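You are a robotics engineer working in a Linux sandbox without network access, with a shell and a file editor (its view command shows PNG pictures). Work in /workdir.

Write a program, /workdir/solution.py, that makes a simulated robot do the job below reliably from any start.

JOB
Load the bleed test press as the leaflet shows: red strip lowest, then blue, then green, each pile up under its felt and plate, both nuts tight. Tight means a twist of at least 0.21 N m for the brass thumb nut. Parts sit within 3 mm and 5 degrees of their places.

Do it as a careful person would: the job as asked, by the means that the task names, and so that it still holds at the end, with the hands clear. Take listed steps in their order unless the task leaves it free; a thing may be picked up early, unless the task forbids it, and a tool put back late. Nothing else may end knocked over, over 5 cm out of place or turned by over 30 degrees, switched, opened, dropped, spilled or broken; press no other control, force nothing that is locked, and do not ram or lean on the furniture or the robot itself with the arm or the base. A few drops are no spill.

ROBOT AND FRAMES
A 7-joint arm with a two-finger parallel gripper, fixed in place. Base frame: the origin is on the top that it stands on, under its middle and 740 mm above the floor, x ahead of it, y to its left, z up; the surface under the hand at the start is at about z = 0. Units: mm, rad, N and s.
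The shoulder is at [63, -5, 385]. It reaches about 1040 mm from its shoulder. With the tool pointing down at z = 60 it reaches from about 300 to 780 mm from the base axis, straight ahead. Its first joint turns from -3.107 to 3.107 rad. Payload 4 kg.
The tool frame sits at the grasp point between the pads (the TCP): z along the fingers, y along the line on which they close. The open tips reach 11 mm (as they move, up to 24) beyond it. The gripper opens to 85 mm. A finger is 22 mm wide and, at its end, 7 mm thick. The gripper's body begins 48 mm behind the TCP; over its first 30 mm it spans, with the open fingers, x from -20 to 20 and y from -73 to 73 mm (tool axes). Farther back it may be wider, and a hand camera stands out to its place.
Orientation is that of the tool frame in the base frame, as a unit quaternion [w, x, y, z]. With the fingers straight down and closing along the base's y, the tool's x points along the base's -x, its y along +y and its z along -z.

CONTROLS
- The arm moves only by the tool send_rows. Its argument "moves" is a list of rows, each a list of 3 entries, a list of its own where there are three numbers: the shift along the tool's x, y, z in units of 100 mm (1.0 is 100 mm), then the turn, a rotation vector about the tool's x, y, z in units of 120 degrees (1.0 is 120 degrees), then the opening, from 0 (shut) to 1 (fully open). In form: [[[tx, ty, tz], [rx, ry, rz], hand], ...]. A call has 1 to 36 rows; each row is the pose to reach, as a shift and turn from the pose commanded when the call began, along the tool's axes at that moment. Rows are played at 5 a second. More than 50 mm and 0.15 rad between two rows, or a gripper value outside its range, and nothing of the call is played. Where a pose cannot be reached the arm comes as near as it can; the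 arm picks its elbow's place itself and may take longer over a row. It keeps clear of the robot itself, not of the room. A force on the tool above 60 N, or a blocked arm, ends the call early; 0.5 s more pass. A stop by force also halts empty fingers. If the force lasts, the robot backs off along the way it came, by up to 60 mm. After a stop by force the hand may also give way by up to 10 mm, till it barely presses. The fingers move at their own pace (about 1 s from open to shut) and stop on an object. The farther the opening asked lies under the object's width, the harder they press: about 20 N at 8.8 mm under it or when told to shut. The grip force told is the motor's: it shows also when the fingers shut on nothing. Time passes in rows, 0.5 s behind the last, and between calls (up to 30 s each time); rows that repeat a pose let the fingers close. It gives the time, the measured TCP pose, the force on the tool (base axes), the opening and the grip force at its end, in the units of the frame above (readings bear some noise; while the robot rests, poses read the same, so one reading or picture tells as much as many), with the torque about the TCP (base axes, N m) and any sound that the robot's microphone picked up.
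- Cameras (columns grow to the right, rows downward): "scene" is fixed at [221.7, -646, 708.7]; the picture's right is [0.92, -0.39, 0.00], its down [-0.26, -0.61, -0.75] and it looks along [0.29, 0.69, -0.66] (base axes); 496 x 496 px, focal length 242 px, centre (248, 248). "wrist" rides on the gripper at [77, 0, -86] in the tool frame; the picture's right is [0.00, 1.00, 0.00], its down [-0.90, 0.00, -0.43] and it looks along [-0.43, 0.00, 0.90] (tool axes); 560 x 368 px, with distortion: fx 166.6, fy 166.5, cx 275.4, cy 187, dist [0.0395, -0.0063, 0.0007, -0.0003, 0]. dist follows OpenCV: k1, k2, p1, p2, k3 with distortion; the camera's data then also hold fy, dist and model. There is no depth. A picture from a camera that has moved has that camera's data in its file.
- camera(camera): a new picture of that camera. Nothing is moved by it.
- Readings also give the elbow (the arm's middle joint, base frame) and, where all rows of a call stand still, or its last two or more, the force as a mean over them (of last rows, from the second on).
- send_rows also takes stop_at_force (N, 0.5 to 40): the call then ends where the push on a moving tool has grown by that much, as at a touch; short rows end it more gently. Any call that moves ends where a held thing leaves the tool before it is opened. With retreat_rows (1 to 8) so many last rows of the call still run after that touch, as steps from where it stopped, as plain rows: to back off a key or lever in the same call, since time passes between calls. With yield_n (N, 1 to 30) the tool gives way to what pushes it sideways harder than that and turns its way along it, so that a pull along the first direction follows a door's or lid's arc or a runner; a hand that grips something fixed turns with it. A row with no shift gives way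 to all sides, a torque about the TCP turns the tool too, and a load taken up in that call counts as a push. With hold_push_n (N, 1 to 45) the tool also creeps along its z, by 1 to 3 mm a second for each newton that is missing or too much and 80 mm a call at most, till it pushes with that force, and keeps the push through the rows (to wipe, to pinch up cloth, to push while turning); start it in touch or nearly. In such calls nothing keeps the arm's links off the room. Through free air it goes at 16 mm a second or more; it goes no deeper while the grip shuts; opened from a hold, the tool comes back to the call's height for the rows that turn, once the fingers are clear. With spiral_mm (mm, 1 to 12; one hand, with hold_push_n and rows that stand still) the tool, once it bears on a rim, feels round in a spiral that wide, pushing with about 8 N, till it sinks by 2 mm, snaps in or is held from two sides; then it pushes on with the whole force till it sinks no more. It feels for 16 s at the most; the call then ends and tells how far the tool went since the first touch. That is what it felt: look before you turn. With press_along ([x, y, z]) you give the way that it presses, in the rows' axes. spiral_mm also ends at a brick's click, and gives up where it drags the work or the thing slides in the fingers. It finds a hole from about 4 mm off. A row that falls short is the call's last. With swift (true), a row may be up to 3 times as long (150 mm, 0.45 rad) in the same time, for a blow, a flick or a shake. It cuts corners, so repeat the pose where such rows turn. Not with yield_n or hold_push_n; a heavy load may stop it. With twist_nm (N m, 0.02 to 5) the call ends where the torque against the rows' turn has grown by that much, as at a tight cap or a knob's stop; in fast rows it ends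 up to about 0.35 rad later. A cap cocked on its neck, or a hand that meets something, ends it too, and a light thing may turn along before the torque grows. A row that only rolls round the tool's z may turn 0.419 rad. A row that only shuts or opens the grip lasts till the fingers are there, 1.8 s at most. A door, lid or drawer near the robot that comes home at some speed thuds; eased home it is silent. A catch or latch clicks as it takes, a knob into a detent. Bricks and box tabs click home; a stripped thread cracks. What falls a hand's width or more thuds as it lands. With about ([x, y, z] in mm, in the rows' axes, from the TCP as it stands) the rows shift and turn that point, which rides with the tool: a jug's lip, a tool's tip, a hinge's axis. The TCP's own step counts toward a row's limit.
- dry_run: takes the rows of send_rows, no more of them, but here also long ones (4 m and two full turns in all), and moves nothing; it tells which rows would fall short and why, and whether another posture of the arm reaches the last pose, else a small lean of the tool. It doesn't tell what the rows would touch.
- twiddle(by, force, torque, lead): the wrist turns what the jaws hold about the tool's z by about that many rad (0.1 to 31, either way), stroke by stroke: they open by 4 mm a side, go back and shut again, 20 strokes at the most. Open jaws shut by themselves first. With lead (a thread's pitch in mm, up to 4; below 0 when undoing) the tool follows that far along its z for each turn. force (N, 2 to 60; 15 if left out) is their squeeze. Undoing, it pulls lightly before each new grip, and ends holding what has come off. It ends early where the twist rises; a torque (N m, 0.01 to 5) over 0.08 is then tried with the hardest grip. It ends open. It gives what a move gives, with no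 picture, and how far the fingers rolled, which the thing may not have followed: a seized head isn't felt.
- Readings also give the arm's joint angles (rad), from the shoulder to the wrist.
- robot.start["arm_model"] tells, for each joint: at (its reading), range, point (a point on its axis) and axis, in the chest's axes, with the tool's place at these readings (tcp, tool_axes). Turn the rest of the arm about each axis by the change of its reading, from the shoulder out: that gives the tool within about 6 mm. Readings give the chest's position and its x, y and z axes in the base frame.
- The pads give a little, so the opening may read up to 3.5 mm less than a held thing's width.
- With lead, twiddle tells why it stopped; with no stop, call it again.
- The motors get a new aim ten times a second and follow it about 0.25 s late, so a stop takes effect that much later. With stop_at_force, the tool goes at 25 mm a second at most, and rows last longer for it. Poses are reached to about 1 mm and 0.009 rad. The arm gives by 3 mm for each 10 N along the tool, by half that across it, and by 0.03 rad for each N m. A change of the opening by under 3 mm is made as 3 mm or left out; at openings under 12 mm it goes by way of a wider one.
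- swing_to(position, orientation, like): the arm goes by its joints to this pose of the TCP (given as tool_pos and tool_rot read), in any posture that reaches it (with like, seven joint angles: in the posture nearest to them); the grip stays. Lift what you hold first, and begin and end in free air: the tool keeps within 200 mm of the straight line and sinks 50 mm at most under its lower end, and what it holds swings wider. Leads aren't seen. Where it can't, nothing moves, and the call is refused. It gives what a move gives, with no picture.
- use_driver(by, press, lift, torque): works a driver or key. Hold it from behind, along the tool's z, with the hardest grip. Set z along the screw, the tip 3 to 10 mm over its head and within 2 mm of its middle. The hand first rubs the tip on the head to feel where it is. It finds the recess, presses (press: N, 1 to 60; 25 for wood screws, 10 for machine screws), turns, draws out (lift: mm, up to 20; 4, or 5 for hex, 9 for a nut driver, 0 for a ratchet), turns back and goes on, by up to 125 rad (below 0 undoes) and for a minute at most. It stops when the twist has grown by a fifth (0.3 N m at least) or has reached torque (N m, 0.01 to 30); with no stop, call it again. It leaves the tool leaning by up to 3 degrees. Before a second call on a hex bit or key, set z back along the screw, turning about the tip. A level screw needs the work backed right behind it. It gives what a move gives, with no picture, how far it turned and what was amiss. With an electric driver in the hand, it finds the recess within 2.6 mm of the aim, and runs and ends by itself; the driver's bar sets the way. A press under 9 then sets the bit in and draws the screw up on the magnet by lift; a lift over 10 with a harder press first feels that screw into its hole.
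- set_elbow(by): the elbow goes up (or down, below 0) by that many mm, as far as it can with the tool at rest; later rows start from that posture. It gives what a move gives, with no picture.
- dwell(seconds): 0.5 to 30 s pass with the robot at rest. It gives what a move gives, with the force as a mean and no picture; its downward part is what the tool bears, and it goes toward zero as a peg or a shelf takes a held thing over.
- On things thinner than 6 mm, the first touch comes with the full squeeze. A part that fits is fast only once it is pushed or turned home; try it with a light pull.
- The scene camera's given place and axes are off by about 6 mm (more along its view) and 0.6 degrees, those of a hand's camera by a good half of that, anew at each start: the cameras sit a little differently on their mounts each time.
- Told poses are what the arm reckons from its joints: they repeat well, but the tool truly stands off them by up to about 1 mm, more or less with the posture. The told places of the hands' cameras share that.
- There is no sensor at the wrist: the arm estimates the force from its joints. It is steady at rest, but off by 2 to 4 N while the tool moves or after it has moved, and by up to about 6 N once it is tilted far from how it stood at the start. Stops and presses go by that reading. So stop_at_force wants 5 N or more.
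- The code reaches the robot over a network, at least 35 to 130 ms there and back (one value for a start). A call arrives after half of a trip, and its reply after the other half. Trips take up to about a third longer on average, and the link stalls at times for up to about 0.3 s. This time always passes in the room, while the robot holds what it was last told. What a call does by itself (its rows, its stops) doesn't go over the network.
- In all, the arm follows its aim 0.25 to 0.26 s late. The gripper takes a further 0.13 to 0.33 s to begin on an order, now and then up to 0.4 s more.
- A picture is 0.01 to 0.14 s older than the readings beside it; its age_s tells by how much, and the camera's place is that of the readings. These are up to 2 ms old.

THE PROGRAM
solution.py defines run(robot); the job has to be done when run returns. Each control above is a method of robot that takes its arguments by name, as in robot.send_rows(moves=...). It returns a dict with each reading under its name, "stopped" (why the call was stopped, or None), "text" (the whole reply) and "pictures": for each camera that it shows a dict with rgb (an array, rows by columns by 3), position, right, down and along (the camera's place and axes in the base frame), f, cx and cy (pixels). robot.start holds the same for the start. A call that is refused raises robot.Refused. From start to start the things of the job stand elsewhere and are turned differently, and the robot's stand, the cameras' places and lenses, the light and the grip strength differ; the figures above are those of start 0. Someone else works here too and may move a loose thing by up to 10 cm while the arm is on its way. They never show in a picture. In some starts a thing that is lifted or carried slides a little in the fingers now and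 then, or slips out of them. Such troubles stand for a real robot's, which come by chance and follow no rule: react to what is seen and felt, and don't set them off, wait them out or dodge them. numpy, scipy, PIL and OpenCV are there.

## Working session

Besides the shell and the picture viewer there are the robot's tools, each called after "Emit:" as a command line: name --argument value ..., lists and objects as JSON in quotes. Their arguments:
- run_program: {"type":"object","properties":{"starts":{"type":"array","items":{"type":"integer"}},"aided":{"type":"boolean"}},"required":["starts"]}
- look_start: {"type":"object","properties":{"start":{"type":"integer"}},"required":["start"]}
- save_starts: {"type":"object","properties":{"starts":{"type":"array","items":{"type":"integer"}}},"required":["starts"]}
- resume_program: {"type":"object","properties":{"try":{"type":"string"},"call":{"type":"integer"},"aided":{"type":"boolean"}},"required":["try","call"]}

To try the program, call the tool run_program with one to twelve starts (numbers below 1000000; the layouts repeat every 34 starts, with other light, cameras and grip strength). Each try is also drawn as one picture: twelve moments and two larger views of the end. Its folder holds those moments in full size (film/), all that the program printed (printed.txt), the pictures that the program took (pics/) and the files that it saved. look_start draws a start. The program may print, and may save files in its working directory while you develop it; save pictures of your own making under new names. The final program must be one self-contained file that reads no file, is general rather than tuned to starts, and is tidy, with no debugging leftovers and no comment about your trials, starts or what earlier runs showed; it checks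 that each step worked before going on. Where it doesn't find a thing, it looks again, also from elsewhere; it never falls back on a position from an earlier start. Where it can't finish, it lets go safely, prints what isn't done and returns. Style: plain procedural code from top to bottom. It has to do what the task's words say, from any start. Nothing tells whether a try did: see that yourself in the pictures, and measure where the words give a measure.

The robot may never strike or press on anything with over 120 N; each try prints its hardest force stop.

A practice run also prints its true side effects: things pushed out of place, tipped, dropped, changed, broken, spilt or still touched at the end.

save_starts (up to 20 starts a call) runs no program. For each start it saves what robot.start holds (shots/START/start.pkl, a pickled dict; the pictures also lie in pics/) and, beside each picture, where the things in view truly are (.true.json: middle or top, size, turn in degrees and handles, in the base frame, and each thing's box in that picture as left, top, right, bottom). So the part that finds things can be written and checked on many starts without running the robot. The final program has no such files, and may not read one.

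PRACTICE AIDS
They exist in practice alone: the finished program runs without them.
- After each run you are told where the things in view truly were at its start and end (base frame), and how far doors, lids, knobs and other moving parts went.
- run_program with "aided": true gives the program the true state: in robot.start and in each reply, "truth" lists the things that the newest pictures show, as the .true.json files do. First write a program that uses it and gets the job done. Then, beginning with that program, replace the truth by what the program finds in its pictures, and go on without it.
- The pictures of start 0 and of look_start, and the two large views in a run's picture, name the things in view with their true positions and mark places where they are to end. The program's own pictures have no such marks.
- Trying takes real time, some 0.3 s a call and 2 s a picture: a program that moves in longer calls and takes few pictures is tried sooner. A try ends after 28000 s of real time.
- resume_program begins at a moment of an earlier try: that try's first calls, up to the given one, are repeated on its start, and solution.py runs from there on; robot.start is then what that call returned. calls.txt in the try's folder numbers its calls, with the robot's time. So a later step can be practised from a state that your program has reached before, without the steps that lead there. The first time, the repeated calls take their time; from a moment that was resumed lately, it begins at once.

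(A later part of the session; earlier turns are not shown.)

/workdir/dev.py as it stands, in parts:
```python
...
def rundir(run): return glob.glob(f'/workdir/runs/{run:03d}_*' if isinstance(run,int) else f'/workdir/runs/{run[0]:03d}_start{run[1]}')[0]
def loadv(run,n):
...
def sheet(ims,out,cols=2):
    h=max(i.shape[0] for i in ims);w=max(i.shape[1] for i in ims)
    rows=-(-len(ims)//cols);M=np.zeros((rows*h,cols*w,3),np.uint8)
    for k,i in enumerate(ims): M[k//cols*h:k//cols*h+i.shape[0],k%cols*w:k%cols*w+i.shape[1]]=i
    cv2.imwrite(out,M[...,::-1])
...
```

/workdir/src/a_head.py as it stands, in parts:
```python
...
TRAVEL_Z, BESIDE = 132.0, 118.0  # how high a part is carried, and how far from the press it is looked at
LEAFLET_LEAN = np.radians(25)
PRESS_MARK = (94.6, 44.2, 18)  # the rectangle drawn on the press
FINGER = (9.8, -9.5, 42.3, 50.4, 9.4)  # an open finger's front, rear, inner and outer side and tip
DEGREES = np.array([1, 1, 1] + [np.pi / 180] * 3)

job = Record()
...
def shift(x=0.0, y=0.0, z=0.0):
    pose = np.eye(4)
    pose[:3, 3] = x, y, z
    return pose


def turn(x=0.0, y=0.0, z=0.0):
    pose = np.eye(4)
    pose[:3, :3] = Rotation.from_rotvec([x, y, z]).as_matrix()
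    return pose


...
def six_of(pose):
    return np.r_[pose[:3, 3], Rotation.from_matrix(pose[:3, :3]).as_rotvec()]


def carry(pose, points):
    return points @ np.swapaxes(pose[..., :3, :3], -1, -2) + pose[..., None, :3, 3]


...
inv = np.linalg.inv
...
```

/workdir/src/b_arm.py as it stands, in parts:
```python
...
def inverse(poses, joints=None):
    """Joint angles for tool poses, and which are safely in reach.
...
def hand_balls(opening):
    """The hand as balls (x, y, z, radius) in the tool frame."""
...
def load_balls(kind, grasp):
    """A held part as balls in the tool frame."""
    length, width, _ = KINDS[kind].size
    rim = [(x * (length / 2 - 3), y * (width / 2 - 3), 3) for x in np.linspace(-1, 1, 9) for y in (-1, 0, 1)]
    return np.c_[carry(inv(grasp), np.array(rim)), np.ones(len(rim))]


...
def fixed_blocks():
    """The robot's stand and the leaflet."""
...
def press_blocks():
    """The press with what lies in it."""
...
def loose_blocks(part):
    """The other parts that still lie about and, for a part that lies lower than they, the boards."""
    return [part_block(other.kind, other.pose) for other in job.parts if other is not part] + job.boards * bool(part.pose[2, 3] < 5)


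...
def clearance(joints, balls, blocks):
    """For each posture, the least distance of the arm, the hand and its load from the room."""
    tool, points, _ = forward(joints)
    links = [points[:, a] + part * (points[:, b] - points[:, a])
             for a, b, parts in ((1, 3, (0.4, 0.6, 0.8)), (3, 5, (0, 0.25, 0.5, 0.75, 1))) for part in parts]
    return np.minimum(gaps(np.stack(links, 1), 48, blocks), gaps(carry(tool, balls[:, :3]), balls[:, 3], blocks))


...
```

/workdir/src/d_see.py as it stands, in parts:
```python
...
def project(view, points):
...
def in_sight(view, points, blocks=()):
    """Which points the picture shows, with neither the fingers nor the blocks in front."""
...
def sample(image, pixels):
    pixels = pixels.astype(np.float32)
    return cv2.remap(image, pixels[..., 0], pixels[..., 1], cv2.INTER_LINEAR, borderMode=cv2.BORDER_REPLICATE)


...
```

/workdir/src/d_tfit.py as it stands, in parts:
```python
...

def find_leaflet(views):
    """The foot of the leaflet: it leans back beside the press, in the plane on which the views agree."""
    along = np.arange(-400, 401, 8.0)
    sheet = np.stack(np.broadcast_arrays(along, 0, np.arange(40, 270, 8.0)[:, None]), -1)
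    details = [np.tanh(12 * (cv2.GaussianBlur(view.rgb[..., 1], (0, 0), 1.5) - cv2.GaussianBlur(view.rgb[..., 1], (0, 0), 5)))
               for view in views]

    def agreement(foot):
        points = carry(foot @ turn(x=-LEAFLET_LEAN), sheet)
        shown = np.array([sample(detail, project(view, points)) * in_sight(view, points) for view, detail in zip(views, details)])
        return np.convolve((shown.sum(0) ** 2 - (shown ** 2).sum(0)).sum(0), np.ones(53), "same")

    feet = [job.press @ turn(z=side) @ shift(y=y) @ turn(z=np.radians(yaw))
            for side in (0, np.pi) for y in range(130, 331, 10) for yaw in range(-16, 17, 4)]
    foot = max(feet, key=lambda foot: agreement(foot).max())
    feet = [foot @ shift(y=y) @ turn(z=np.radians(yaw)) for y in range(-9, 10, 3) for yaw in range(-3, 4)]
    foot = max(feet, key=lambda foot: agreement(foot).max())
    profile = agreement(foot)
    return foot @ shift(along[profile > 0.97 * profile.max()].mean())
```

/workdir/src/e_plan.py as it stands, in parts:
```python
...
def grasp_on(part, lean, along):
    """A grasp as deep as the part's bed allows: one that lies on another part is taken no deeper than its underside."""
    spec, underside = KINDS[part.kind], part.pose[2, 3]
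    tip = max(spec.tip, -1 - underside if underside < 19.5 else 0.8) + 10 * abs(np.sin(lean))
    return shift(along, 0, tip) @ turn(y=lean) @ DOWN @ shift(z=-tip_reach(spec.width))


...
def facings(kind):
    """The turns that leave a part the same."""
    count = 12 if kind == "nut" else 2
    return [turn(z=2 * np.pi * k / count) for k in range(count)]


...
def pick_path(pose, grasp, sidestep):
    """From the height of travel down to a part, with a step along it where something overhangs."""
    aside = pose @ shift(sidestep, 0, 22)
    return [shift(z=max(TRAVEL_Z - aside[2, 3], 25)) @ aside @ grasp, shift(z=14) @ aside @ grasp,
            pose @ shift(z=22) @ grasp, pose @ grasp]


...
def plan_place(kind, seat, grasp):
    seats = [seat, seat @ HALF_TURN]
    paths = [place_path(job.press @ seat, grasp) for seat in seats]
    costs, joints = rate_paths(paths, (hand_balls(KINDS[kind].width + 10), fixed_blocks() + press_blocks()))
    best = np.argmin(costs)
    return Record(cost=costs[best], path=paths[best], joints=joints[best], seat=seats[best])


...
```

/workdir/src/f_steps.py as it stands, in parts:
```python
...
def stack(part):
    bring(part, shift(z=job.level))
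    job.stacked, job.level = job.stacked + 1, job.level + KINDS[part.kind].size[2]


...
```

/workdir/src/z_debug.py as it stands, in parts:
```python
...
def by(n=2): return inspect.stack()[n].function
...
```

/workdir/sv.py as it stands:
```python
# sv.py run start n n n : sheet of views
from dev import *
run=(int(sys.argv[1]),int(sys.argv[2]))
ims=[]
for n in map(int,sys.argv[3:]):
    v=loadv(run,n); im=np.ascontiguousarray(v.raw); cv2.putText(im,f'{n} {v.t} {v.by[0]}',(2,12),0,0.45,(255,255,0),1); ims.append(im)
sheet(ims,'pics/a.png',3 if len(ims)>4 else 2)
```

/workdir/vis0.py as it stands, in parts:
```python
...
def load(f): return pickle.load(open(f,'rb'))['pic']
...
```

```bash
cd /workdir && sed -n '/ 1[3-9][0-9]\.[0-9] /p' runs/019_start4/log.txt | cut -c1-220 | head -40; echo ...; awk '$1>490 && $1<720' runs/019_start4/log.txt | cut -c1-220; for s in 3 9; do grep TT runs/019_start$s/log.txt | cut -c1-420; done
```

```text
  87.9   fit measure_hold red strip v 10 (318.3 431.7 133.0 y89.8 t0.9) s1.00 m1.00 err[0.6 0.7 z0.5 y-0.2] tilt 1
  87.9   fit measure_hold red strip v 10 (318.3 431.4 132.6 y89.9 t0.3) s1.00 m1.00 err[0.4 0.7 z0.1 y-0.1] tilt 1
  87.9   hold (318.3 431.4 132.6 y90.0 t0.3) err[0.4 0.7 z0.1 y-0.0] tilt 1 tip -1.0 op 40.0
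 130.2   fit measure_hold felt v 14 (318.1 431.7 133.5 y90.2 t1.1) s0.94 m0.94 err[1.7 -0.1 z1.5 y0.2] tilt 1
 130.2   fit measure_hold felt v 14 (318.0 431.4 132.6 y90.2 t0.3) s0.94 m0.94 err[1.4 -0.0 z0.6 y0.2] tilt 1
 130.2   hold (318.0 431.4 132.6 y90.2 t0.3) err[1.4 -0.0 z0.6 y0.2] tilt 1 tip -4.8 op 40.0
 130.2   fit follow_press press v 14 (200.4 430.1 0.0 y90.1 t0.0) s0.94 m0.94 err[0.1 -0.4 z0.0 y0.1] tilt 0
 130.2   fit askew_top red strip v 14 (199.7 433.3 18.0 y90.3 t0.0) s1.00 m1.00 err[2.3 0.3 z-0.5 y0.3] tilt 0
 130.2 TOP ASKEW (199.7 433.3 18.0 y90.3 t0.0)
 130.2 PUT felt False
 171.8   fit survey_press press v 18 (199.9 430.9 0.0 y90.1 t0.0) s0.91 m0.91 err[0.9 0.1 z0.0 y0.1] tilt 0
 171.8 SURVEY (199.9 430.9 0.0 y90.1 t0.0) err[0.9 0.1 z0.0 y0.1] tilt 0
 171.8   TRAVEL False (117.3 730.0 175.0 y-40.5 t0.0) want None got [ 1.3  0.6  0.   1.8 -0.   0.7 -2.2]
 175.5   TRAVEL False (117.3 730.0 175.0 y42.6 t0.0) want None got [ 1.5  1.1  0.   0.8 -0.   1.3 -2.2]
 180.7   TRAVEL False (117.3 730.0 175.0 y128.5 t0.0) want None got [ 1.5  1.1 -0.   0.8  0.   1.3 -0.8]
 186.1   TRAVEL False (117.3 730.0 175.0 y-148.4 t0.0) want None got [ 1.4  1.1 -0.   0.8  0.   1.3  0.7]
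 191.4   fit search_near felt v 22 (117.5 729.0 16.5 y102.0 t0.8) s1.00 m1.00 err[1.0 0.3 z-0.5 y-0.0] tilt 0
 191.4   fit search_near felt v 22 (193.4 745.6 16.7 y102.4 t2.0) s1.00 m1.00 err[0.7 0.6 z-0.3 y0.4] tilt 0
 191.4   fit search_near felt v 22 (86.9 641.1 3.7 y102.3 t6.7) s0.41 m0.41 err[-77.9 46.7 z-13.3 y0.3] tilt 0
 191.4   fit search_near felt v 22 (117.5 729.0 16.5 y102.0 t0.8) s1.00 m1.00 err[1.0 0.3 z-0.5 y-0.0] tilt 0
 191.4   fit search_near felt v 22 (193.4 745.6 16.7 y102.4 t2.1) s1.00 m1.00 err[0.7 0.6 z-0.3 y0.4] tilt 0
 191.4   fit search_near felt v 22 (86.8 641.1 3.9 y102.3 t7.3) s0.41 m0.41 err[-77.9 46.5 z-13.1 y0.3] tilt 0
 191.4   fit search_near felt v 22 (117.5 729.0 16.5 y102.0 t0.8) s1.00 m1.00 err[1.0 0.3 z-0.5 y-0.0] tilt 0
 191.4   fit search_near felt v 22 (193.4 745.6 16.7 y102.4 t2.1) s1.00 m1.00 err[0.7 0.6 z-0.3 y0.4] tilt 0
 191.4   fit search_near felt v 22 (86.8 641.1 4.6 y102.3 t9.5) s0.41 m0.41 err[-78.1 45.9 z-12.4 y0.3] tilt 0
 191.4   fit search_near felt v 22 (117.5 729.0 16.6 y102.0 t0.7) s1.00 m1.00 err[1.0 0.3 z-0.4 y-0.0] tilt 0
 191.4   fit search_near felt v 22 (193.4 745.6 16.7 y102.4 t2.1) s1.00 m1.00 err[0.7 0.6 z-0.3 y0.4] tilt 0
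 191.4   fit search_near felt v 22 (93.1 612.6 6.9 y101.9 t16.1) s0.44 m0.44 err[-108.0 43.4 z-10.1 y-0.1] tilt 0
 191.4 FOUND felt (117.5 729.0 16.5 y102.0 t0.8) err[1.0 0.3 z-0.5 y-0.0] tilt 0
 191.4   fit askew_top red strip v 18 (199.9 431.6 18.0 y89.9 t0.0) s0.87 m0.87 err[0.6 0.1 z-0.5 y-0.1] tilt 0
 199.3 PLAN felt cost 6 lean -4 along -0 side -20 (117.5 729.0 16.5 y102.0 t0.8)
 222.6   fit measure_hold felt v 25 (317.6 431.0 133.6 y90.3 t0.9) s1.00 m1.00 err[2.1 0.4 z1.6 y0.3] tilt 1
 222.6   fit measure_hold felt v 25 (317.6 429.5 131.9 y90.1 t0.4) s1.00 m1.00 err[0.5 0.4 z-0.1 y0.1] tilt 1
 222.6   hold (317.7 429.5 131.9 y90.2 t0.4) err[0.5 0.4 z-0.1 y0.2] tilt 1 tip -4.3 op 40.0
 236.8 PLAN plate cost 1 lean -0 along 0 side 0 (327.9 171.3 17.0 y68.0 t0.0)
 239.4 PLAN plate cost 1 lean -0 along 0 side 0 (327.9 171.3 17.0 y68.0 t0.0)
 242.1   fit locate plate v 27 (328.7 169.4 17.0 y67.6 t0.0) s0.89 m0.89 err[0.7 -0.5 z-0.5 y0.6] tilt 0
 242.1 PLAN plate cost 1 lean -0 along 0 side 0 (328.7 169.4 17.0 y67.6 t0.0)
 244.9   fit locate plate v 28 (328.3 169.4 17.0 y67.6 t0.0) s0.89 m0.89 err[0.5 -0.2 z-0.5 y0.6] tilt 0
 258.7   fit measure_hold plate v 29 (318.1 431.7 132.4 y90.4 t0.1) s0.82 m0.82 err[0.7 -0.1 z0.9 y0.4] tilt 0
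...
 490.2   fit measure_hold plate v 51 (317.9 432.1 131.8 y90.1 t0.5) s0.71 m0.71 err[2.0 0.1 z0.3 y0.1] tilt 0
 490.2   fit measure_hold plate v 51 (317.9 431.9 131.5 y90.1 t0.2) s0.71 m0.71 err[1.9 0.1 z-0.0 y0.1] tilt 0
 490.2   hold (317.8 431.9 131.5 y90.1 t0.2) err[1.9 0.2 z-0.0 y0.1] tilt 0 tip -7.2 op 55.9
 490.2   fit follow_press press v 51 (200.7 430.9 0.0 y90.1 t0.0) s1.00 m1.00 err[0.9 -0.7 z0.0 y0.1] tilt 0
 490.2   fit askew_top felt v 51 (202.0 431.8 69.0 y91.0 t0.0) s0.56 m0.56 err[0.8 -2.0 z1.0 y1.0] tilt 0
 490.2 TOP ASKEW (202.0 431.8 69.0 y91.0 t0.0)
 490.2 PUT plate False
 531.9   fit survey_press press v 55 (200.0 430.9 0.0 y90.1 t0.0) s1.00 m1.00 err[0.9 -0.0 z0.0 y0.1] tilt 0
 531.9 SURVEY (200.0 430.9 0.0 y90.1 t0.0) err[0.9 -0.0 z0.0 y0.1] tilt 0
 550.2   fit search_near plate v 59 (162.0 238.7 16.4 y67.5 t2.0) s0.76 m0.76 err[0.5 0.4 z-1.1 y-0.5] tilt 0
 550.2   fit search_near plate v 59 (162.0 238.7 16.4 y67.5 t1.9) s0.76 m0.76 err[0.5 0.4 z-1.1 y-0.5] tilt 0
 550.2   fit search_near plate v 59 (165.5 239.2 30.5 y64.9 t17.6) s0.40 m0.26 err[4.7 -4.7 z12.9 y-3.1] tilt 0
 550.2   fit search_near plate v 59 (162.0 238.7 16.4 y67.5 t1.8) s0.75 m0.75 err[0.5 0.4 z-1.1 y-0.5] tilt 0
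 550.2   fit search_near plate v 59 (162.0 238.7 16.3 y67.5 t1.9) s0.75 m0.75 err[0.5 0.4 z-1.2 y-0.5] tilt 0
 550.2 FOUND plate (162.0 238.7 16.4 y67.5 t2.0) err[0.5 0.4 z-1.1 y-0.5] tilt 0
 550.2   fit askew_top felt v 55 (200.2 431.5 69.0 y89.9 t0.0) s0.65 m0.65 err[0.5 -0.2 z1.0 y-0.1] tilt 0
 558.1 PLAN plate cost 14 lean 4 along -0 side 40 (162.0 238.7 16.4 y67.5 t2.0)
 566.0   fit locate plate v 60 (162.0 238.8 16.4 y67.7 t2.0) s0.86 m0.86 err[0.7 0.4 z-1.1 y-0.3] tilt 0
 566.0 PLAN plate cost 14 lean 4 along -0 side 40 (162.0 238.8 16.4 y67.7 t2.0)
 569.6   fit locate plate v 61 (161.4 239.2 16.3 y67.6 t2.0) s0.64 m0.64 err[0.8 1.1 z-1.2 y-0.4] tilt 0
 583.8 PICK plate True op 55.9 grip 29.8 tip -6.4
 587.5   fit measure_hold plate v 62 (318.3 430.8 132.7 y89.8 t1.6) s0.71 m0.71 err[0.8 -0.3 z0.2 y-0.2] tilt 2
 587.5   fit measure_hold plate v 62 (318.2 430.7 131.9 y89.8 t0.5) s0.61 m0.61 err[0.8 -0.2 z-0.6 y-0.2] tilt 2
 587.5   hold (318.3 430.7 131.9 y89.8 t0.5) err[0.8 -0.3 z-0.6 y-0.2] tilt 2 tip -6.7 op 55.9
 587.5   fit follow_press press v 62 (200.4 430.7 0.0 y90.0 t0.0) s1.00 m1.00 err[0.7 -0.4 z0.0 y0.0] tilt 0
 587.5   fit askew_top felt v 62 (201.2 431.4 69.0 y90.8 t0.0) s0.56 m0.56 err[0.4 -1.2 z1.0 y0.8] tilt 0
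 604.4 PUT plate True
 606.3 PLAN bar NONE (35.9 599.3 0.0 y88.0 t0.0)
 606.3 PICK bar False op 29.7 grip 0.1 
 635.7   fit survey_press press v 66 (199.9 430.9 0.0 y90.1 t0.0) s1.00 m1.00 err[0.9 0.1 z0.0 y0.1] tilt 0
 635.7 SURVEY (199.9 430.9 0.0 y90.1 t0.0) err[0.9 0.1 z0.0 y0.1] tilt 0
 635.7   TRAVEL False (35.9 599.3 175.0 y-33.7 t0.0) want None got [ 1.3  0.6  0.   1.8 -0.   0.7 -2.2]
 643.1   TRAVEL False (35.9 599.3 175.0 y135.3 t0.0) want None got [ 1.6  0.9 -0.   1.2  0.   1.  -0.8]
 649.3   TRAVEL False (35.9 599.3 175.0 y-141.6 t0.0) want None got [ 1.5  0.8 -0.   1.4  0.   0.9  0.7]
 655.4   fit search_near bar v 70 (33.6 597.1 0.1 y85.0 t0.0) s0.97 m0.97 err[1.1 0.5 z0.1 y-0.0] tilt 0
 655.4   fit search_near bar v 70 (33.4 597.2 0.0 y85.0 t1.4) s0.97 m0.97 err[1.1 0.4 z0.0 y-0.0] tilt 0
 655.4   fit search_near bar v 70 (33.6 597.1 0.1 y85.0 t0.4) s0.97 m0.97 err[1.1 0.6 z0.1 y-0.0] tilt 0
 655.4   fit search_near bar v 70 (33.7 597.1 0.1 y85.0 t0.8) s0.97 m0.97 err[1.1 0.6 z0.1 y-0.0] tilt 0
 655.4 FOUND bar (33.6 597.1 0.1 y85.0 t0.0) err[1.1 0.5 z0.1 y-0.0] tilt 0
 666.1 PLAN bar NONE (33.6 597.1 0.1 y85.0 t0.0)
 666.1 PICK bar False op 30.5 grip 0.0 
 689.7   fit survey_press press v 74 (200.0 430.8 0.0 y90.1 t0.0) s1.00 m1.00 err[0.8 0.0 z0.0 y0.1] tilt 0
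 689.7 SURVEY (200.0 430.8 0.0 y90.1 t0.0) err[0.8 0.0 z0.0 y0.1] tilt 0
 689.7   TRAVEL False (33.6 597.1 175.0 y-33.5 t0.0) want None got [ 1.3  0.6  0.   1.8 -0.   0.7 -2.2]
 697.3   TRAVEL False (33.6 597.1 175.0 y135.5 t0.0) want None got [ 1.6  0.9 -0.   1.2  0.   1.  -0.8]
 703.4   TRAVEL False (33.6 597.1 175.0 y-141.4 t0.0) want None got [ 1.5  0.8 -0.   1.4  0.   0.9  0.7]
 709.5   fit search_near bar v 78 (33.4 597.4 0.9 y84.9 t1.3) s0.98 m0.98 err[1.2 0.5 z0.9 y-0.1] tilt 0
 709.5   fit search_near bar v 78 (33.4 597.4 0.9 y84.9 t0.8) s0.97 m0.97 err[1.2 0.6 z0.9 y-0.1] tilt 0
 709.5   fit search_near bar v 78 (33.4 597.4 0.9 y84.9 t0.7) s0.98 m0.98 err[1.2 0.6 z0.9 y-0.1] tilt 0
 709.5   fit search_near bar v 78 (33.5 597.4 1.0 y84.9 t0.6) s0.97 m0.97 err[1.2 0.6 z1.0 y-0.1] tilt 0
 709.5 FOUND bar (33.4 597.4 0.9 y84.9 t1.3) err[1.2 0.5 z0.9 y-0.1] tilt 0
 718.5 PLAN bar NONE (33.4 597.4 0.9 y84.9 t1.3)
 718.5 PICK bar False op 30.0 grip 0.0 
1176.9 TT start ([(95.0, -2.0)], [0.0])
1184.7 TT 0.19 0.25 grip 43.6 ([(95.0, -15.0)], [0.0])
1196.3 TT 0.12 0.39 grip 43.6 ([(95.0, -17.0)], [0.0])
1205.8 TT -0.11 0.11 grip 43.9 ([(95.0, -18.0)], [0.0])
1222.7 TT twiddle t: 1222.7 tool_pos: [488.4, 149.6, 120.3] tool_rot: [-0.003, 0.737, 0.676, 0.0] ft_force: [0.8, 0.5, 1.2] mean force: [0.9, 0.32, 1.0] ft_torque: [0.01, 0.17, 0.25] opening: 42.2 grip_force: 0.1 joint angles: [0.131, 0.773, -0.3, 1.82, 0.363, 0.604, 0.833] elbow: [350.8, 31.9, 686.9] chest position: [-0.0, -0.0, 385.0] chest axe ([(95.0, -19.0)], [0.0])
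1230.8 TT twiddle t: 1230.8 tool_pos: [488.3, 150.0, 120.1] tool_rot: [-0.004, 0.971, 0.241, 0.0] ft_force: [1.8, -0.6, 0.6] mean force: [2.07, -0.83, 0.65] ft_torque: [0.14, 0.38, -0.03] opening: 40.9 grip_force: 0.1 joint angles: [0.283, 0.747, -0.07, 1.829, 0.075, 0.569, 0.089] elbow: [336.0, 75.0, 693.9] chest position: [-0.0, -0.0, 385.0] ch ([(95.0, -28.0)], [0.0])
1090.9 TT start ([(95.0, -159.0)], [0.0])
1098.5 TT 0.03 0.32 grip 26.8 ([(95.0, -167.0)], [0.0])
1110.1 TT 0.12 0.29 grip 26.5 ([(95.0, -168.0)], [0.0])
1121.6 TT 0.15 0.1 grip 26.9 ([(95.0, -168.0)], [0.0])
1138.4 TT twiddle t: 1138.4 tool_pos: [488.1, 148.8, 118.9] tool_rot: [-0.001, 0.745, 0.667, 0.001] ft_force: [1.8, -3.1, -0.4] mean force: [1.84, -2.93, -0.48] ft_torque: [0.22, -0.18, -0.01] opening: 42.8 grip_force: 0.1 joint angles: [0.138, 0.773, -0.291, 1.826, 0.363, 0.593, 0.806] elbow: [350.0, 34.1, 686.9] chest position: [0.0, 0.0, 384.9 ([(95.0, -171.0)], [0.0])
1147.1 TT twiddle t: 1147.1 tool_pos: [487.1, 149.7, 118.0] tool_rot: [-0.001, 0.974, 0.227, -0.001] ft_force: [1.2, -0.8, -1.8] mean force: [1.06, -0.86, -1.9] ft_torque: [0.2, 0.09, -0.03] opening: 41.1 grip_force: 0.1 joint angles: [0.291, 0.749, -0.061, 1.831, 0.073, 0.565, 0.059] elbow: [336.1, 76.9, 692.9] chest position: [0.0, 0.0, 384.9]  ([(95.0, 180.0)], [0.0])
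```

```bash
cd /workdir && grep -n "leaflet" runs/019_start*/log.txt | cut -c1-200; python3 sv.py 19 4 67 68 69 70; python3 - <<'E'
from dev import *
v=loadv((19,4),70)
print([t for t in v.truth if 'nut' in t['name']][:1])
part=Record(kind='bar',pose=shift(33.6,597.1,0)@turn(z=np.radians(85)))
print(job.level,job.stacked,[ (p.kind,p.pose[:3,3]) for p in job.parts],[b[0][:3,3] for b in job.boards])
for lean in range(-44,45,8):
  for along in (0,):
    g=grasp_on(part,np.radians(lean),along)
    out=[]
    for f in facings('bar'):
        path=np.array(pick_path(part.pose@f,g,0))
        j,able=inverse(path)
        hand=hand_balls(30)
        out.append((able.all(),[round(clearance(j,hand,b).min(),1) for b in (fixed_blocks(),press_blocks(),loose_blocks(part))],round(clearance(j,load_balls('bar',g),fixed_blocks()).min(),1)))
    print(lean,out, plan_place('bar',shift(z=job.level),g).cost)
E
```

```text
runs/019_start1/log.txt:7:  44.4   leaflet (392.3 552.0 0.0 y-5.0 t0.0) [([411.0, 548.0, 133.0], -3.0)] eye [ 76.5  -2.4 -79.6]
runs/019_start3/log.txt:7:  44.4   leaflet (515.2 453.1 0.0 y2.6 t0.0) [([443.0, 455.0, 133.0], -1.0)] eye [ 75.3  -2.9 -85.5]
runs/019_start4/log.txt:7:  44.3   leaflet (-94.1 354.9 0.0 y71.1 t0.0) [([-114.0, 471.0, 133.0], 92.0)] eye [ 78.1   0.8 -87.8]
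runs/019_start9/log.txt:7:  43.5   leaflet (480.4 427.1 0.0 y1.0 t0.0) [([489.0, 425.0, 133.0], -1.0)] eye [ 75.4  -2.1 -80.2]
[{'name': 'brass thumb nut', 'centre': [118.0, 367.0, 8.0], 'size': [28.0, 28.0, 16.0], 'yaw': 177.0, 'tilt': 0, 'foot_top_z': [0.0, 16.0]}]
78 9 [('nut', array([103.92, 497.28,   0.  ])), ('nut', array([117.92, 369.28,   0.  ]))] [array([142.92, 606.28,   2.5 ]), array([192.92, 746.28,   2.5 ]), array([116.92, 728.28,   2.5 ]), array([268.92, 762.28,   2.5 ]), array([294.92, 640.28,   2.5 ]), array([163.92, 239.28,   2.5 ]), array([327.92, 171.28,   2.5 ]), array([245.92, 207.28,   2.5 ]), array([218.92, 622.28,   2.5 ])]
-44 [(np.True_, [np.float64(-53.8), np.float64(77.4), np.float64(50.1)], np.float64(-32.1)), (np.False_, [np.float64(-74.6), np.float64(53.7), np.float64(-3.3)], np.float64(-20.7))] inf
-36 [(np.True_, [np.float64(-44.0), np.float64(82.0), np.float64(56.7)], np.float64(-32.1)), (np.False_, [np.float64(-18.8), np.float64(107.0), np.float64(61.9)], np.float64(-22.6))] 2.748018873460088
-28 [(np.True_, [np.float64(-33.2), np.float64(87.7), np.float64(58.4)], np.float64(-32.1)), (np.False_, [np.float64(6.6), np.float64(116.8), np.float64(63.4)], np.float64(-36.7))] 1.8955162460400412
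-20 [(np.True_, [np.float64(-23.9), np.float64(94.1), np.float64(57.5)], np.float64(-32.1)), (np.False_, [np.float64(-0.8), np.float64(128.0), np.float64(55.4)], np.float64(-32.1))] 1.1706103194789872
-12 [(np.True_, [np.float64(-21.3), np.float64(101.2), np.float64(56.7)], np.float64(-32.1)), (np.False_, [np.float64(-0.4), np.float64(123.5), np.float64(55.4)], np.float64(-32.1))] 0.617517639709573
-4 [(np.True_, [np.float64(-14.2), np.float64(108.7), np.float64(55.9)], np.float64(-32.1)), (np.False_, [np.float64(-0.7), np.float64(117.0), np.float64(55.5)], np.float64(-32.1))] 0.36210240301033414
4 [(np.True_, [np.float64(-14.9), np.float64(117.0), np.float64(55.5)], np.float64(-32.1)), (np.False_, [np.float64(-7.8), np.float64(108.7), np.float64(55.9)], np.float64(-32.1))] 0.24943134716408713
12 [(np.True_, [np.float64(-0.3), np.float64(123.5), np.float64(55.4)], np.float64(-32.1)), (np.False_, [np.float64(-21.3), np.float64(101.2), np.float64(56.7)], np.float64(-32.1))] 0.19875264348566118
20 [(np.True_, [np.float64(17.4), np.float64(128.0), np.float64(55.4)], np.float64(-32.1)), (np.True_, [np.float64(-23.9), np.float64(94.1), np.float64(57.5)], np.float64(-32.1))] 0.17827455383509797
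28 [(np.False_, [np.float64(2.3), np.float64(117.9), np.float64(65.7)], np.float64(-40.6)), (np.True_, [np.float64(-33.2), np.float64(87.7), np.float64(58.4)], np.float64(-32.1))] 0.17652169984071855
36 [(np.False_, [np.float64(-31.6), np.float64(110.1), np.float64(61.3)], np.float64(-34.1)), (np.True_, [np.float64(-44.0), np.float64(82.0), np.float64(56.7)], np.float64(-32.1))] 0.19216507511359482
44 [(np.False_, [np.float64(-68.5), np.float64(43.5), np.float64(0.7)], np.float64(-35.2)), (np.True_, [np.float64(-53.8), np.float64(77.4), np.float64(50.1)], np.float64(-32.1))] inf
```

View /workdir/pics/a.png

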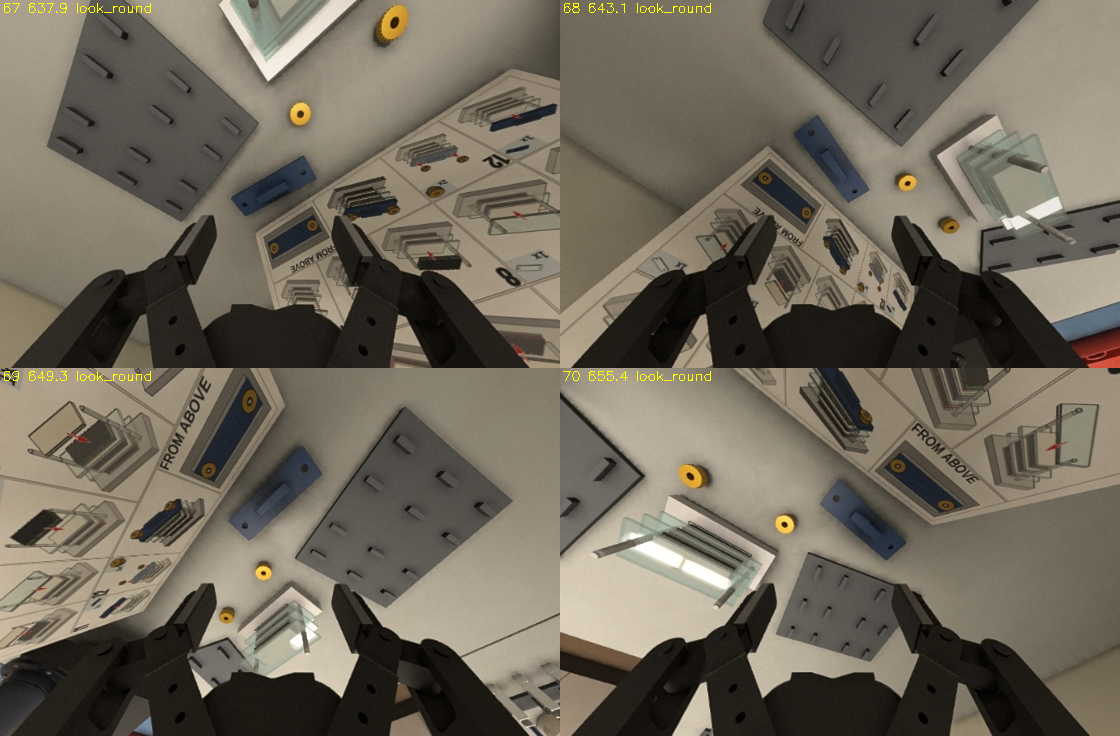

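```bash
cd /workdir && ls shots | tr '\n' ' '; ls runs | tr '\n' ' '; python3 - <<'E'
from dev import *
import json
for d in sorted(glob.glob('shots/*'),key=lambda s:int(s.split('/')[1])):
    T={}
    for f in glob.glob(d+'/pics/*.true.json'):
        j=json.load(open(f)); j=j if isinstance(j,list) else j.get('things',j)
        for t in j: T[t['name']]=t
    if 'leaflet' in T and 'bleed test press' in T:
        l,p=T['leaflet'],T['bleed test press']
        k='centre' if 'centre' in l else 'middle'
        P=shift(*p[k][:2])@turn(z=np.radians(p['yaw']));L=shift(*l[k][:2])@turn(z=np.radians(l['yaw']))
        print(d,p[k][:2],p['yaw'],six_of(inv(P)@L)[[0,1,5]]/DEGREES[[0,1,5]],l['size'])
    else: print(d,'-')
E
```

```text
0 1 10 11 12 13 14 15 16 17 18 19 2 20 21 22 23 24 25 26 27 28 29 3 30 31 32 33 4 5 6 7 8 9 002_start1 004_start0 005_start0 006_start0 007_start0 008_start0 009_start0 010_start0 011_start0 012_start0 013_start0 014_start0 015_start0 016_start1 016_start2 016_start3 016_start4 017_start1 017_start10 017_start12 017_start18 017_start2 017_start3 017_start4 017_start5 017_start6 017_start7 017_start8 017_start9 018_start1 018_start3 018_start4 018_start9 019_start1 019_start3 019_start4 019_start9 shots/0 [430.0, 200.0] 0.0 [ 43. 305.   3.] [420.0, 193.0, 265.0]
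shots/1 [380.0, 250.0] 0.0 [ 31. 298.  -3.] [420.0, 193.0, 265.0]
shots/2 -
shots/3 [430.0, 150.0] 0.0 [ 13. 305.  -1.] [420.0, 193.0, 265.0]
shots/4 -
shots/5 [445.0, 163.0] 45.0 [ 61.52 318.91   0.  ] [420.0, 193.0, 265.0]
shots/6 [430.0, -100.0] 0.0 [ 34. 299.  -6.] [420.0, 193.0, 265.0]
shots/7 -
shots/8 -
shots/9 [430.0, 150.0] 0.0 [ 59. 275.  -1.] [420.0, 193.0, 265.0]
shots/10 -
shots/11 [430.0, 250.0] 0.0 [ 10. 300.  -5.] [420.0, 193.0, 265.0]
shots/12 -
shots/13 -
shots/14 [430.0, 200.0] 0.0 [-76. 258.   0.] [420.0, 193.0, 265.0]
shots/15 -
shots/16 [430.0, 200.0] 0.0 [-105.  282.   -8.] [420.0, 193.0, 265.0]
shots/17 [430.0, 200.0] 0.0 [-21. 251.   4.] [420.0, 193.0, 265.0]
shots/18 -
shots/19 [430.0, 250.0] 0.0 [ 12. 319.   0.] [420.0, 193.0, 265.0]
shots/20 -
shots/21 [380.0, 150.0] 0.0 [-103.  286.    0.] [420.0, 193.0, 265.0]
shots/22 [430.0, 250.0] 0.0 [ 12. 291.   2.] [420.0, 193.0, 265.0]
shots/23 [430.0, 200.0] 0.0 [-17. 285.  -4.] [420.0, 193.0, 265.0]
shots/24 -
shots/25 -
shots/26 -
shots/27 [380.0, 250.0] 0.0 [ 56. 299.   3.] [420.0, 193.0, 265.0]
shots/28 [474.0, 191.0] -135.0 [ 41.01 284.26   1.  ] [420.0, 193.0, 265.0]
shots/29 -
shots/30 -
shots/31 [430.0, 200.0] 0.0 [ 77. 296.  -1.] [420.0, 193.0, 265.0]
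shots/32 [430.0, 250.0] 0.0 [-48. 290.  -1.] [420.0, 193.0, 265.0]
shots/33 [430.0, 250.0] 0.0 [ 29. 298.   3.] [420.0, 193.0, 265.0]
```

```bash
cd /workdir && nproc && cat > t16.py <<'E'
from dev import *
from multiprocessing import Pool
def load(run):
    vs=[]; 
    for n in range(8):
        try: v=loadv(run,n)
        except Exception: return None
        vs.append(v)
    if not all(v.by[0] in('look_round','<listcomp>') for v in vs): return None
    try: loadv(run,8)
    except Exception: return None
    T={t['name']:t for v in vs for t in v.truth}
    if 'leaflet' not in T: return None
    l,p=T['leaflet'],T['bleed test press']
    job.press=shift(*p['centre'][:2])@turn(z=np.radians(p['yaw']))
    L=shift(*l['centre'][:2])@turn(z=np.radians(l['yaw']))@shift(y=-96)
    return vs,L
def one(run):
    r=load(run)
    if r is None: return run,None
    vs,L=r; t=time.time(); F=find_leaflet(vs)
    return run,six_of(inv(L)@F)[[0,1,5]]/DEGREES[[0,1,5]],six_of(inv(job.press)@L)[[0,1,5]]/DEGREES[[0,1,5]],round(time.time()-t,1)
RUNS=[(int(d[:3]),int(d.split('start')[1])) for d in sorted(os.listdir('runs')) if int(d[:3])>=17 and int(d[:3])!=18]
if __name__=='__main__':
    for r in Pool(4).map(one,RUNS): print(*r)
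E
python3 t16.py
```

```text
2
(17, 1) None
(17, 10) None
(17, 12) None
(17, 18) None
(17, 2) [70.25 -2.88  0.  ] [-74.63 209.37   5.  ] 4.2
(17, 3) None
(17, 4) None
(17, 5) None
(17, 6) [ 0.74 -0.43 -1.  ] [ 23.97 203.53  -6.  ] 4.2
(17, 7) None
(17, 8) None
(17, 9) [-5.36  1.8   2.  ] [ 57.32 179.01  -1.  ] 4.3
(19, 1) [-22.46   0.5    0.  ] [ 25.98 202.13  -3.  ] 4.4
(19, 3) [80.45 -1.41  3.  ] [ 11.32 209.01  -1.  ] 3.4
(19, 4) [-155.22   -7.76  -21.  ] [ 44.35 218.06   2.  ] 3.5
(19, 9) [-5.36  1.8   2.  ] [ 57.32 179.01  -1.  ] 3.1
```

```bash
cd /workdir && python3 - <<'E'
s=open('t16.py').read()
s=s.replace('''    for n in range(8):
        try: v=loadv(run,n)
        except Exception: return None
        vs.append(v)
    if not all(v.by[0] in('look_round','<listcomp>') for v in vs): return None
    try: loadv(run,8)
    except Exception: return None
''','''    for n in range(9):
        try: v=loadv(run,n)
        except Exception: break
        if v.by[0] not in('look_round','<listcomp>'): break
        vs.append(v)
    if len(vs)<5: return None
''')
open('t16.py','w').write(s)
E
cat > t17.py <<'E'
from t16 import *
import t16,dev
ims=[]
for run in [(19,4),(19,3)]:
    vs,L=load(run)
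    a=np.arange(-270,271,2.0);b=np.arange(340,-41,-2.0)
    sheetp=np.stack(np.broadcast_arrays(a,0,b[:,None]),-1)
    pts=carry(L@turn(x=-LEAFLET_LEAN),sheetp)
    for v in vs:
        im=sample(np.ascontiguousarray(v.raw),project(v,pts)).copy(); im[~in_sight(v,pts)]//=3
        for x in(-210,210): im[:,int((x+270)/2)][::4]=(255,0,0)
        for z in(0,292): im[int((340-z)/2)][::4]=(255,0,0)
        ims.append(im)
sheet(ims,'pics/a.png',4)
E
python3 t17.py; python3 t16.py
```

```text
(17, 1) None
(17, 10) None
(17, 12) None
(17, 18) None
(17, 2) [70.25 -2.88  0.  ] [-74.63 209.37   5.  ] 4.4
(17, 3) None
(17, 4) None
(17, 5) None
(17, 6) [ 0.74 -0.43 -1.  ] [ 23.97 203.53  -6.  ] 4.6
(17, 7) None
(17, 8) None
(17, 9) [-5.36  1.8   2.  ] [ 57.32 179.01  -1.  ] 4.7
(19, 1) [-22.46   0.5    0.  ] [ 25.98 202.13  -3.  ] 4.2
(19, 3) [80.45 -1.41  3.  ] [ 11.32 209.01  -1.  ] 3.4
(19, 4) [-155.22   -7.76  -21.  ] [ 44.35 218.06   2.  ] 3.2
(19, 9) [-5.36  1.8   2.  ] [ 57.32 179.01  -1.  ] 3.2
```

View /workdir/pics/a.png

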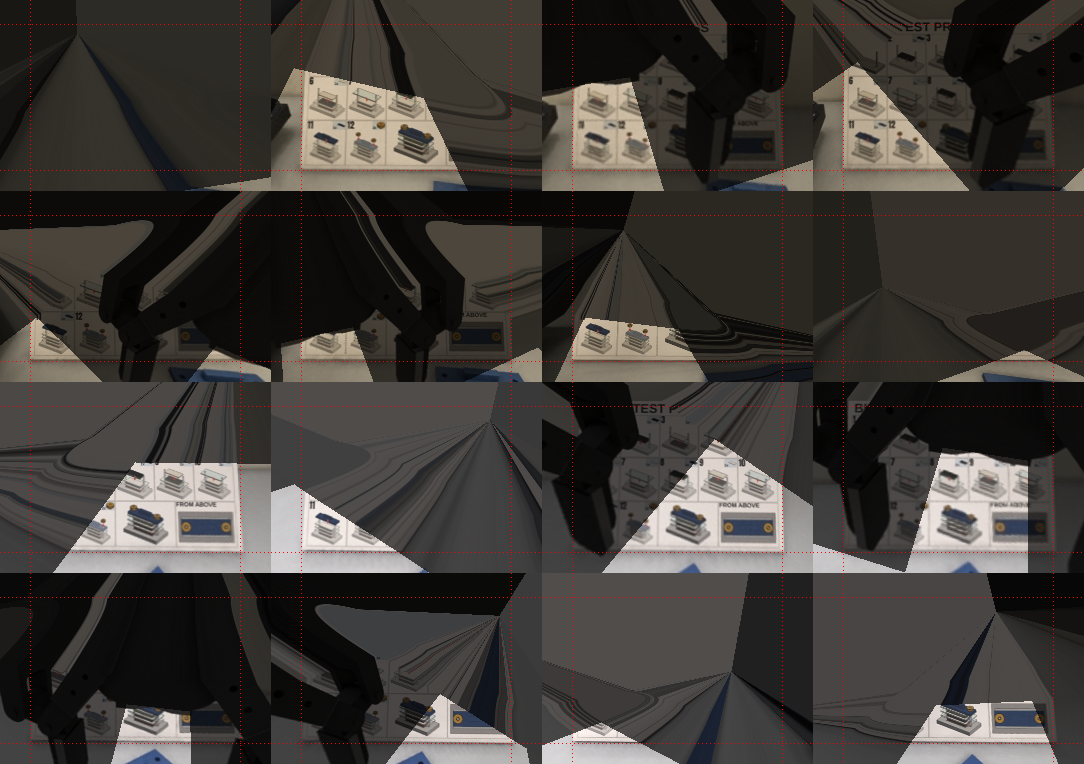

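```bash
cd /workdir && cat > t17.py <<'E'
from t16 import *
import t16,dev
tot=0;w=1e-6
for run in [(19,4),(19,3),(19,1),(19,9),(17,2),(17,6)]:
    vs,L=load(run)
    N=len(glob.glob(rundir(run)+'/v*.pkl'))
    vs=vs+[loadv(run,n) for n in range(8,min(N,75))]
    a=np.arange(-250,251,.5);b=np.arange(320,-31,-.5)
    sheetp=np.stack(np.broadcast_arrays(a[::2],0,b[::2,None]),-1)
    pts=carry(L@turn(x=-LEAFLET_LEAN),sheetp)
    for v in vs:
        if not v.on_hand or v.by[0] not in('look_round','<listcomp>','locate'): continue
        s=in_sight(v,pts)[...,None]
        tot=tot+s*sample(v.rgb,project(v,pts)); w=w+s
im=np.clip(tot/w*190,0,255).astype(np.uint8); im=cv2.resize(im,None,fx=2,fy=2)
for x in range(-250,251,50): cv2.putText(im,str(x),(int((x+250)*2),690),0,0.4,(255,0,0),1); im[:,min(int((x+250)*2),1001)][::6]=(255,0,0)
for z in range(0,301,50): cv2.putText(im,str(z),(2,int((320-z)*2)),0,0.4,(255,0,0),1); im[int((320-z)*2)][::6]=(255,0,0)
cv2.imwrite('pics/a.png',im[...,::-1])
E
python3 t17.py
```

```text
(no output)
```

View /workdir/pics/a.png

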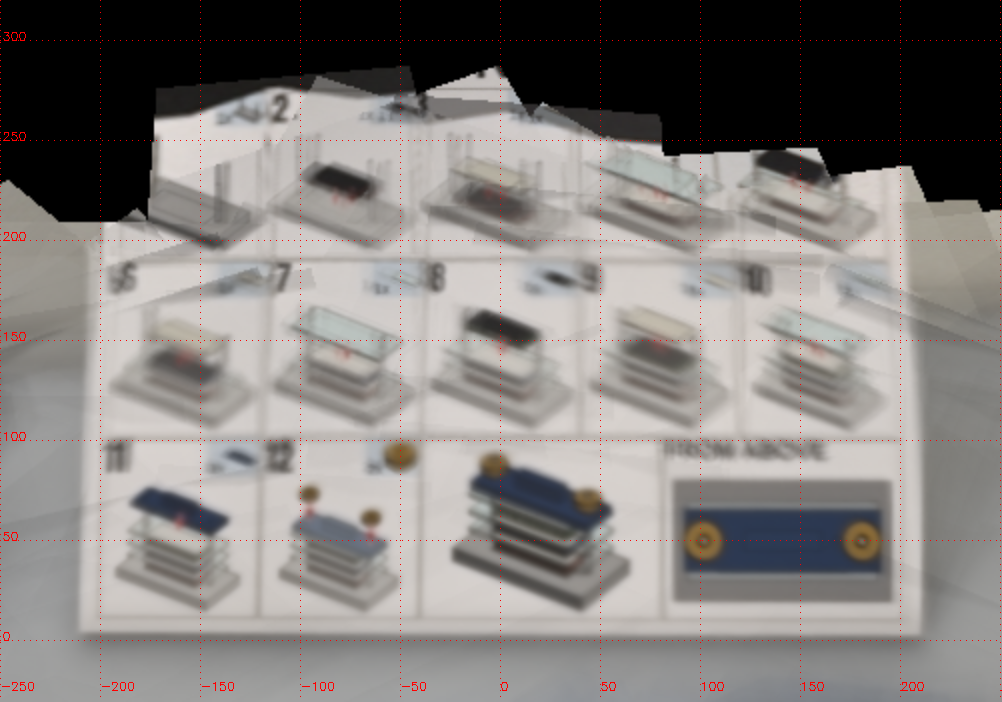

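```bash
cd /workdir && python3 - <<'E'
s=open('src/d_tfit.py').read()
i=s.index('def find_leaflet')
s=s[:i]+'''def find_leaflet(views):
    """The foot of the leaflet: it leans back beside the press, in the plane that shows its drawings."""
    along, up = np.arange(-450, 451, 6.0), np.arange(6, 190, 6.0)[:, None]
    sheet = np.stack(np.broadcast_arrays(along, 0, up), -1)
    lights = [cv2.GaussianBlur(np.minimum(view.rgb.mean(-1), 1.3), (0, 0), 1.2) for view in views]

    def contrast(light, seen):
        mean = cv2.GaussianBlur(light * seen, (0, 0), 4) / (cv2.GaussianBlur(seen, (0, 0), 4) + 1e-6)
        return np.float32(np.tanh(6 * (light - mean)) * seen)

    ink = np.any([(np.abs(along - x) < width / 2) & (np.abs(up - z) < height / 2) for x, z, width, height in DRAWINGS], 0)
    pattern = contrast(1.0 - 0.3 * ink, np.ones(ink.shape))[:, np.abs(along) < 210]

    def best_along(foot):
        points = carry(foot @ turn(x=-LEAFLET_LEAN), sheet)
        seen = np.array([in_sight(view, points) for view in views], float)
        light = np.sum(seen * [sample(light, project(view, points)) for view, light in zip(views, lights)], 0)
        scores = cv2.matchTemplate(contrast(light / (seen.sum(0) + 1e-6), seen.max(0)), pattern, cv2.TM_CCORR)[0]
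        return scores.max(), foot @ shift(6 * (np.argmax(scores) - len(scores) // 2))

    feet = [job.press @ turn(z=side) @ shift(y=y) @ turn(z=np.radians(yaw))
            for side in (0, np.pi) for y in range(120, 321, 10) for yaw in range(-15, 16, 5)]
    foot = max(map(best_along, feet), key=lambda found: found[0])[1]
    feet = [foot @ shift(y=y) @ turn(z=np.radians(yaw)) for y in range(-9, 10, 3) for yaw in range(-4, 5)]
    return max(map(best_along, feet), key=lambda found: found[0])[1]
'''+'\n\n'
open('src/d_tfit.py','w').write(s)
s=open('src/a_head.py').read()
s=s.replace('''LEAFLET_LEAN = np.radians(25)
''','''LEAFLET_LEAN = np.radians(25)
# The lower drawings on the leaflet: the place of each along it and up it, its width and its height.
DRAWINGS = [(-161, 48, 50, 50), (-80, 45, 48, 44), (20, 52, 72, 64), (141, 50, 110, 60)] + [(79 * k, 131, 52, 40) for k in range(-2, 3)]
''')
open('src/a_head.py','w').write(s)
s=open('t16.py').read()
s=s.replace("if len(vs)<5: return None","if len(vs)<3: return None")
open('t16.py','w').write(s)
E
tail -5 src/d_tfit.py | cat -A | tail -4; python3 t16.py; ls runs/017_start10/*.pkl runs/016_start1/*.pkl | wc -l
```

```text
    feet = [foot @ shift(y=y) @ turn(z=np.radians(yaw)) for y in range(-9, 10, 3) for yaw in range(-4, 5)]$
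    return max(map(best_along, feet), key=lambda found: found[0])[1]$
$
$
(17, 1) None
(17, 10) None
(17, 12) None
(17, 18) None
(17, 2) [-2.72  1.09 -1.  ] [-74.63 209.37   5.  ] 6.0
(17, 3) None
(17, 4) None
(17, 5) None
(17, 6) [-0.46  1.35 -1.  ] [ 23.97 203.53  -6.  ] 5.9
(17, 7) [-1.25  2.99 -1.  ] [ 43.35 214.06   2.  ] 3.4
(17, 8) None
(17, 9) [-3.34  0.93  0.  ] [ 57.32 179.01  -1.  ] 4.8
(19, 1) [-2.47  2.66 -1.  ] [ 25.98 202.13  -3.  ] 6.0
(19, 3) [0.66 1.   0.  ] [ 11.32 209.01  -1.  ] 5.2
(19, 4) [-2.28  2.02 -0.  ] [ 44.35 218.06   2.  ] 4.6
(19, 9) [-3.34  0.93  0.  ] [ 57.32 179.01  -1.  ] 4.8
0ls: cannot access 'runs/017_start10/*.pkl': No such file or directory
ls: cannot access 'runs/016_start1/*.pkl': No such file or directory
```

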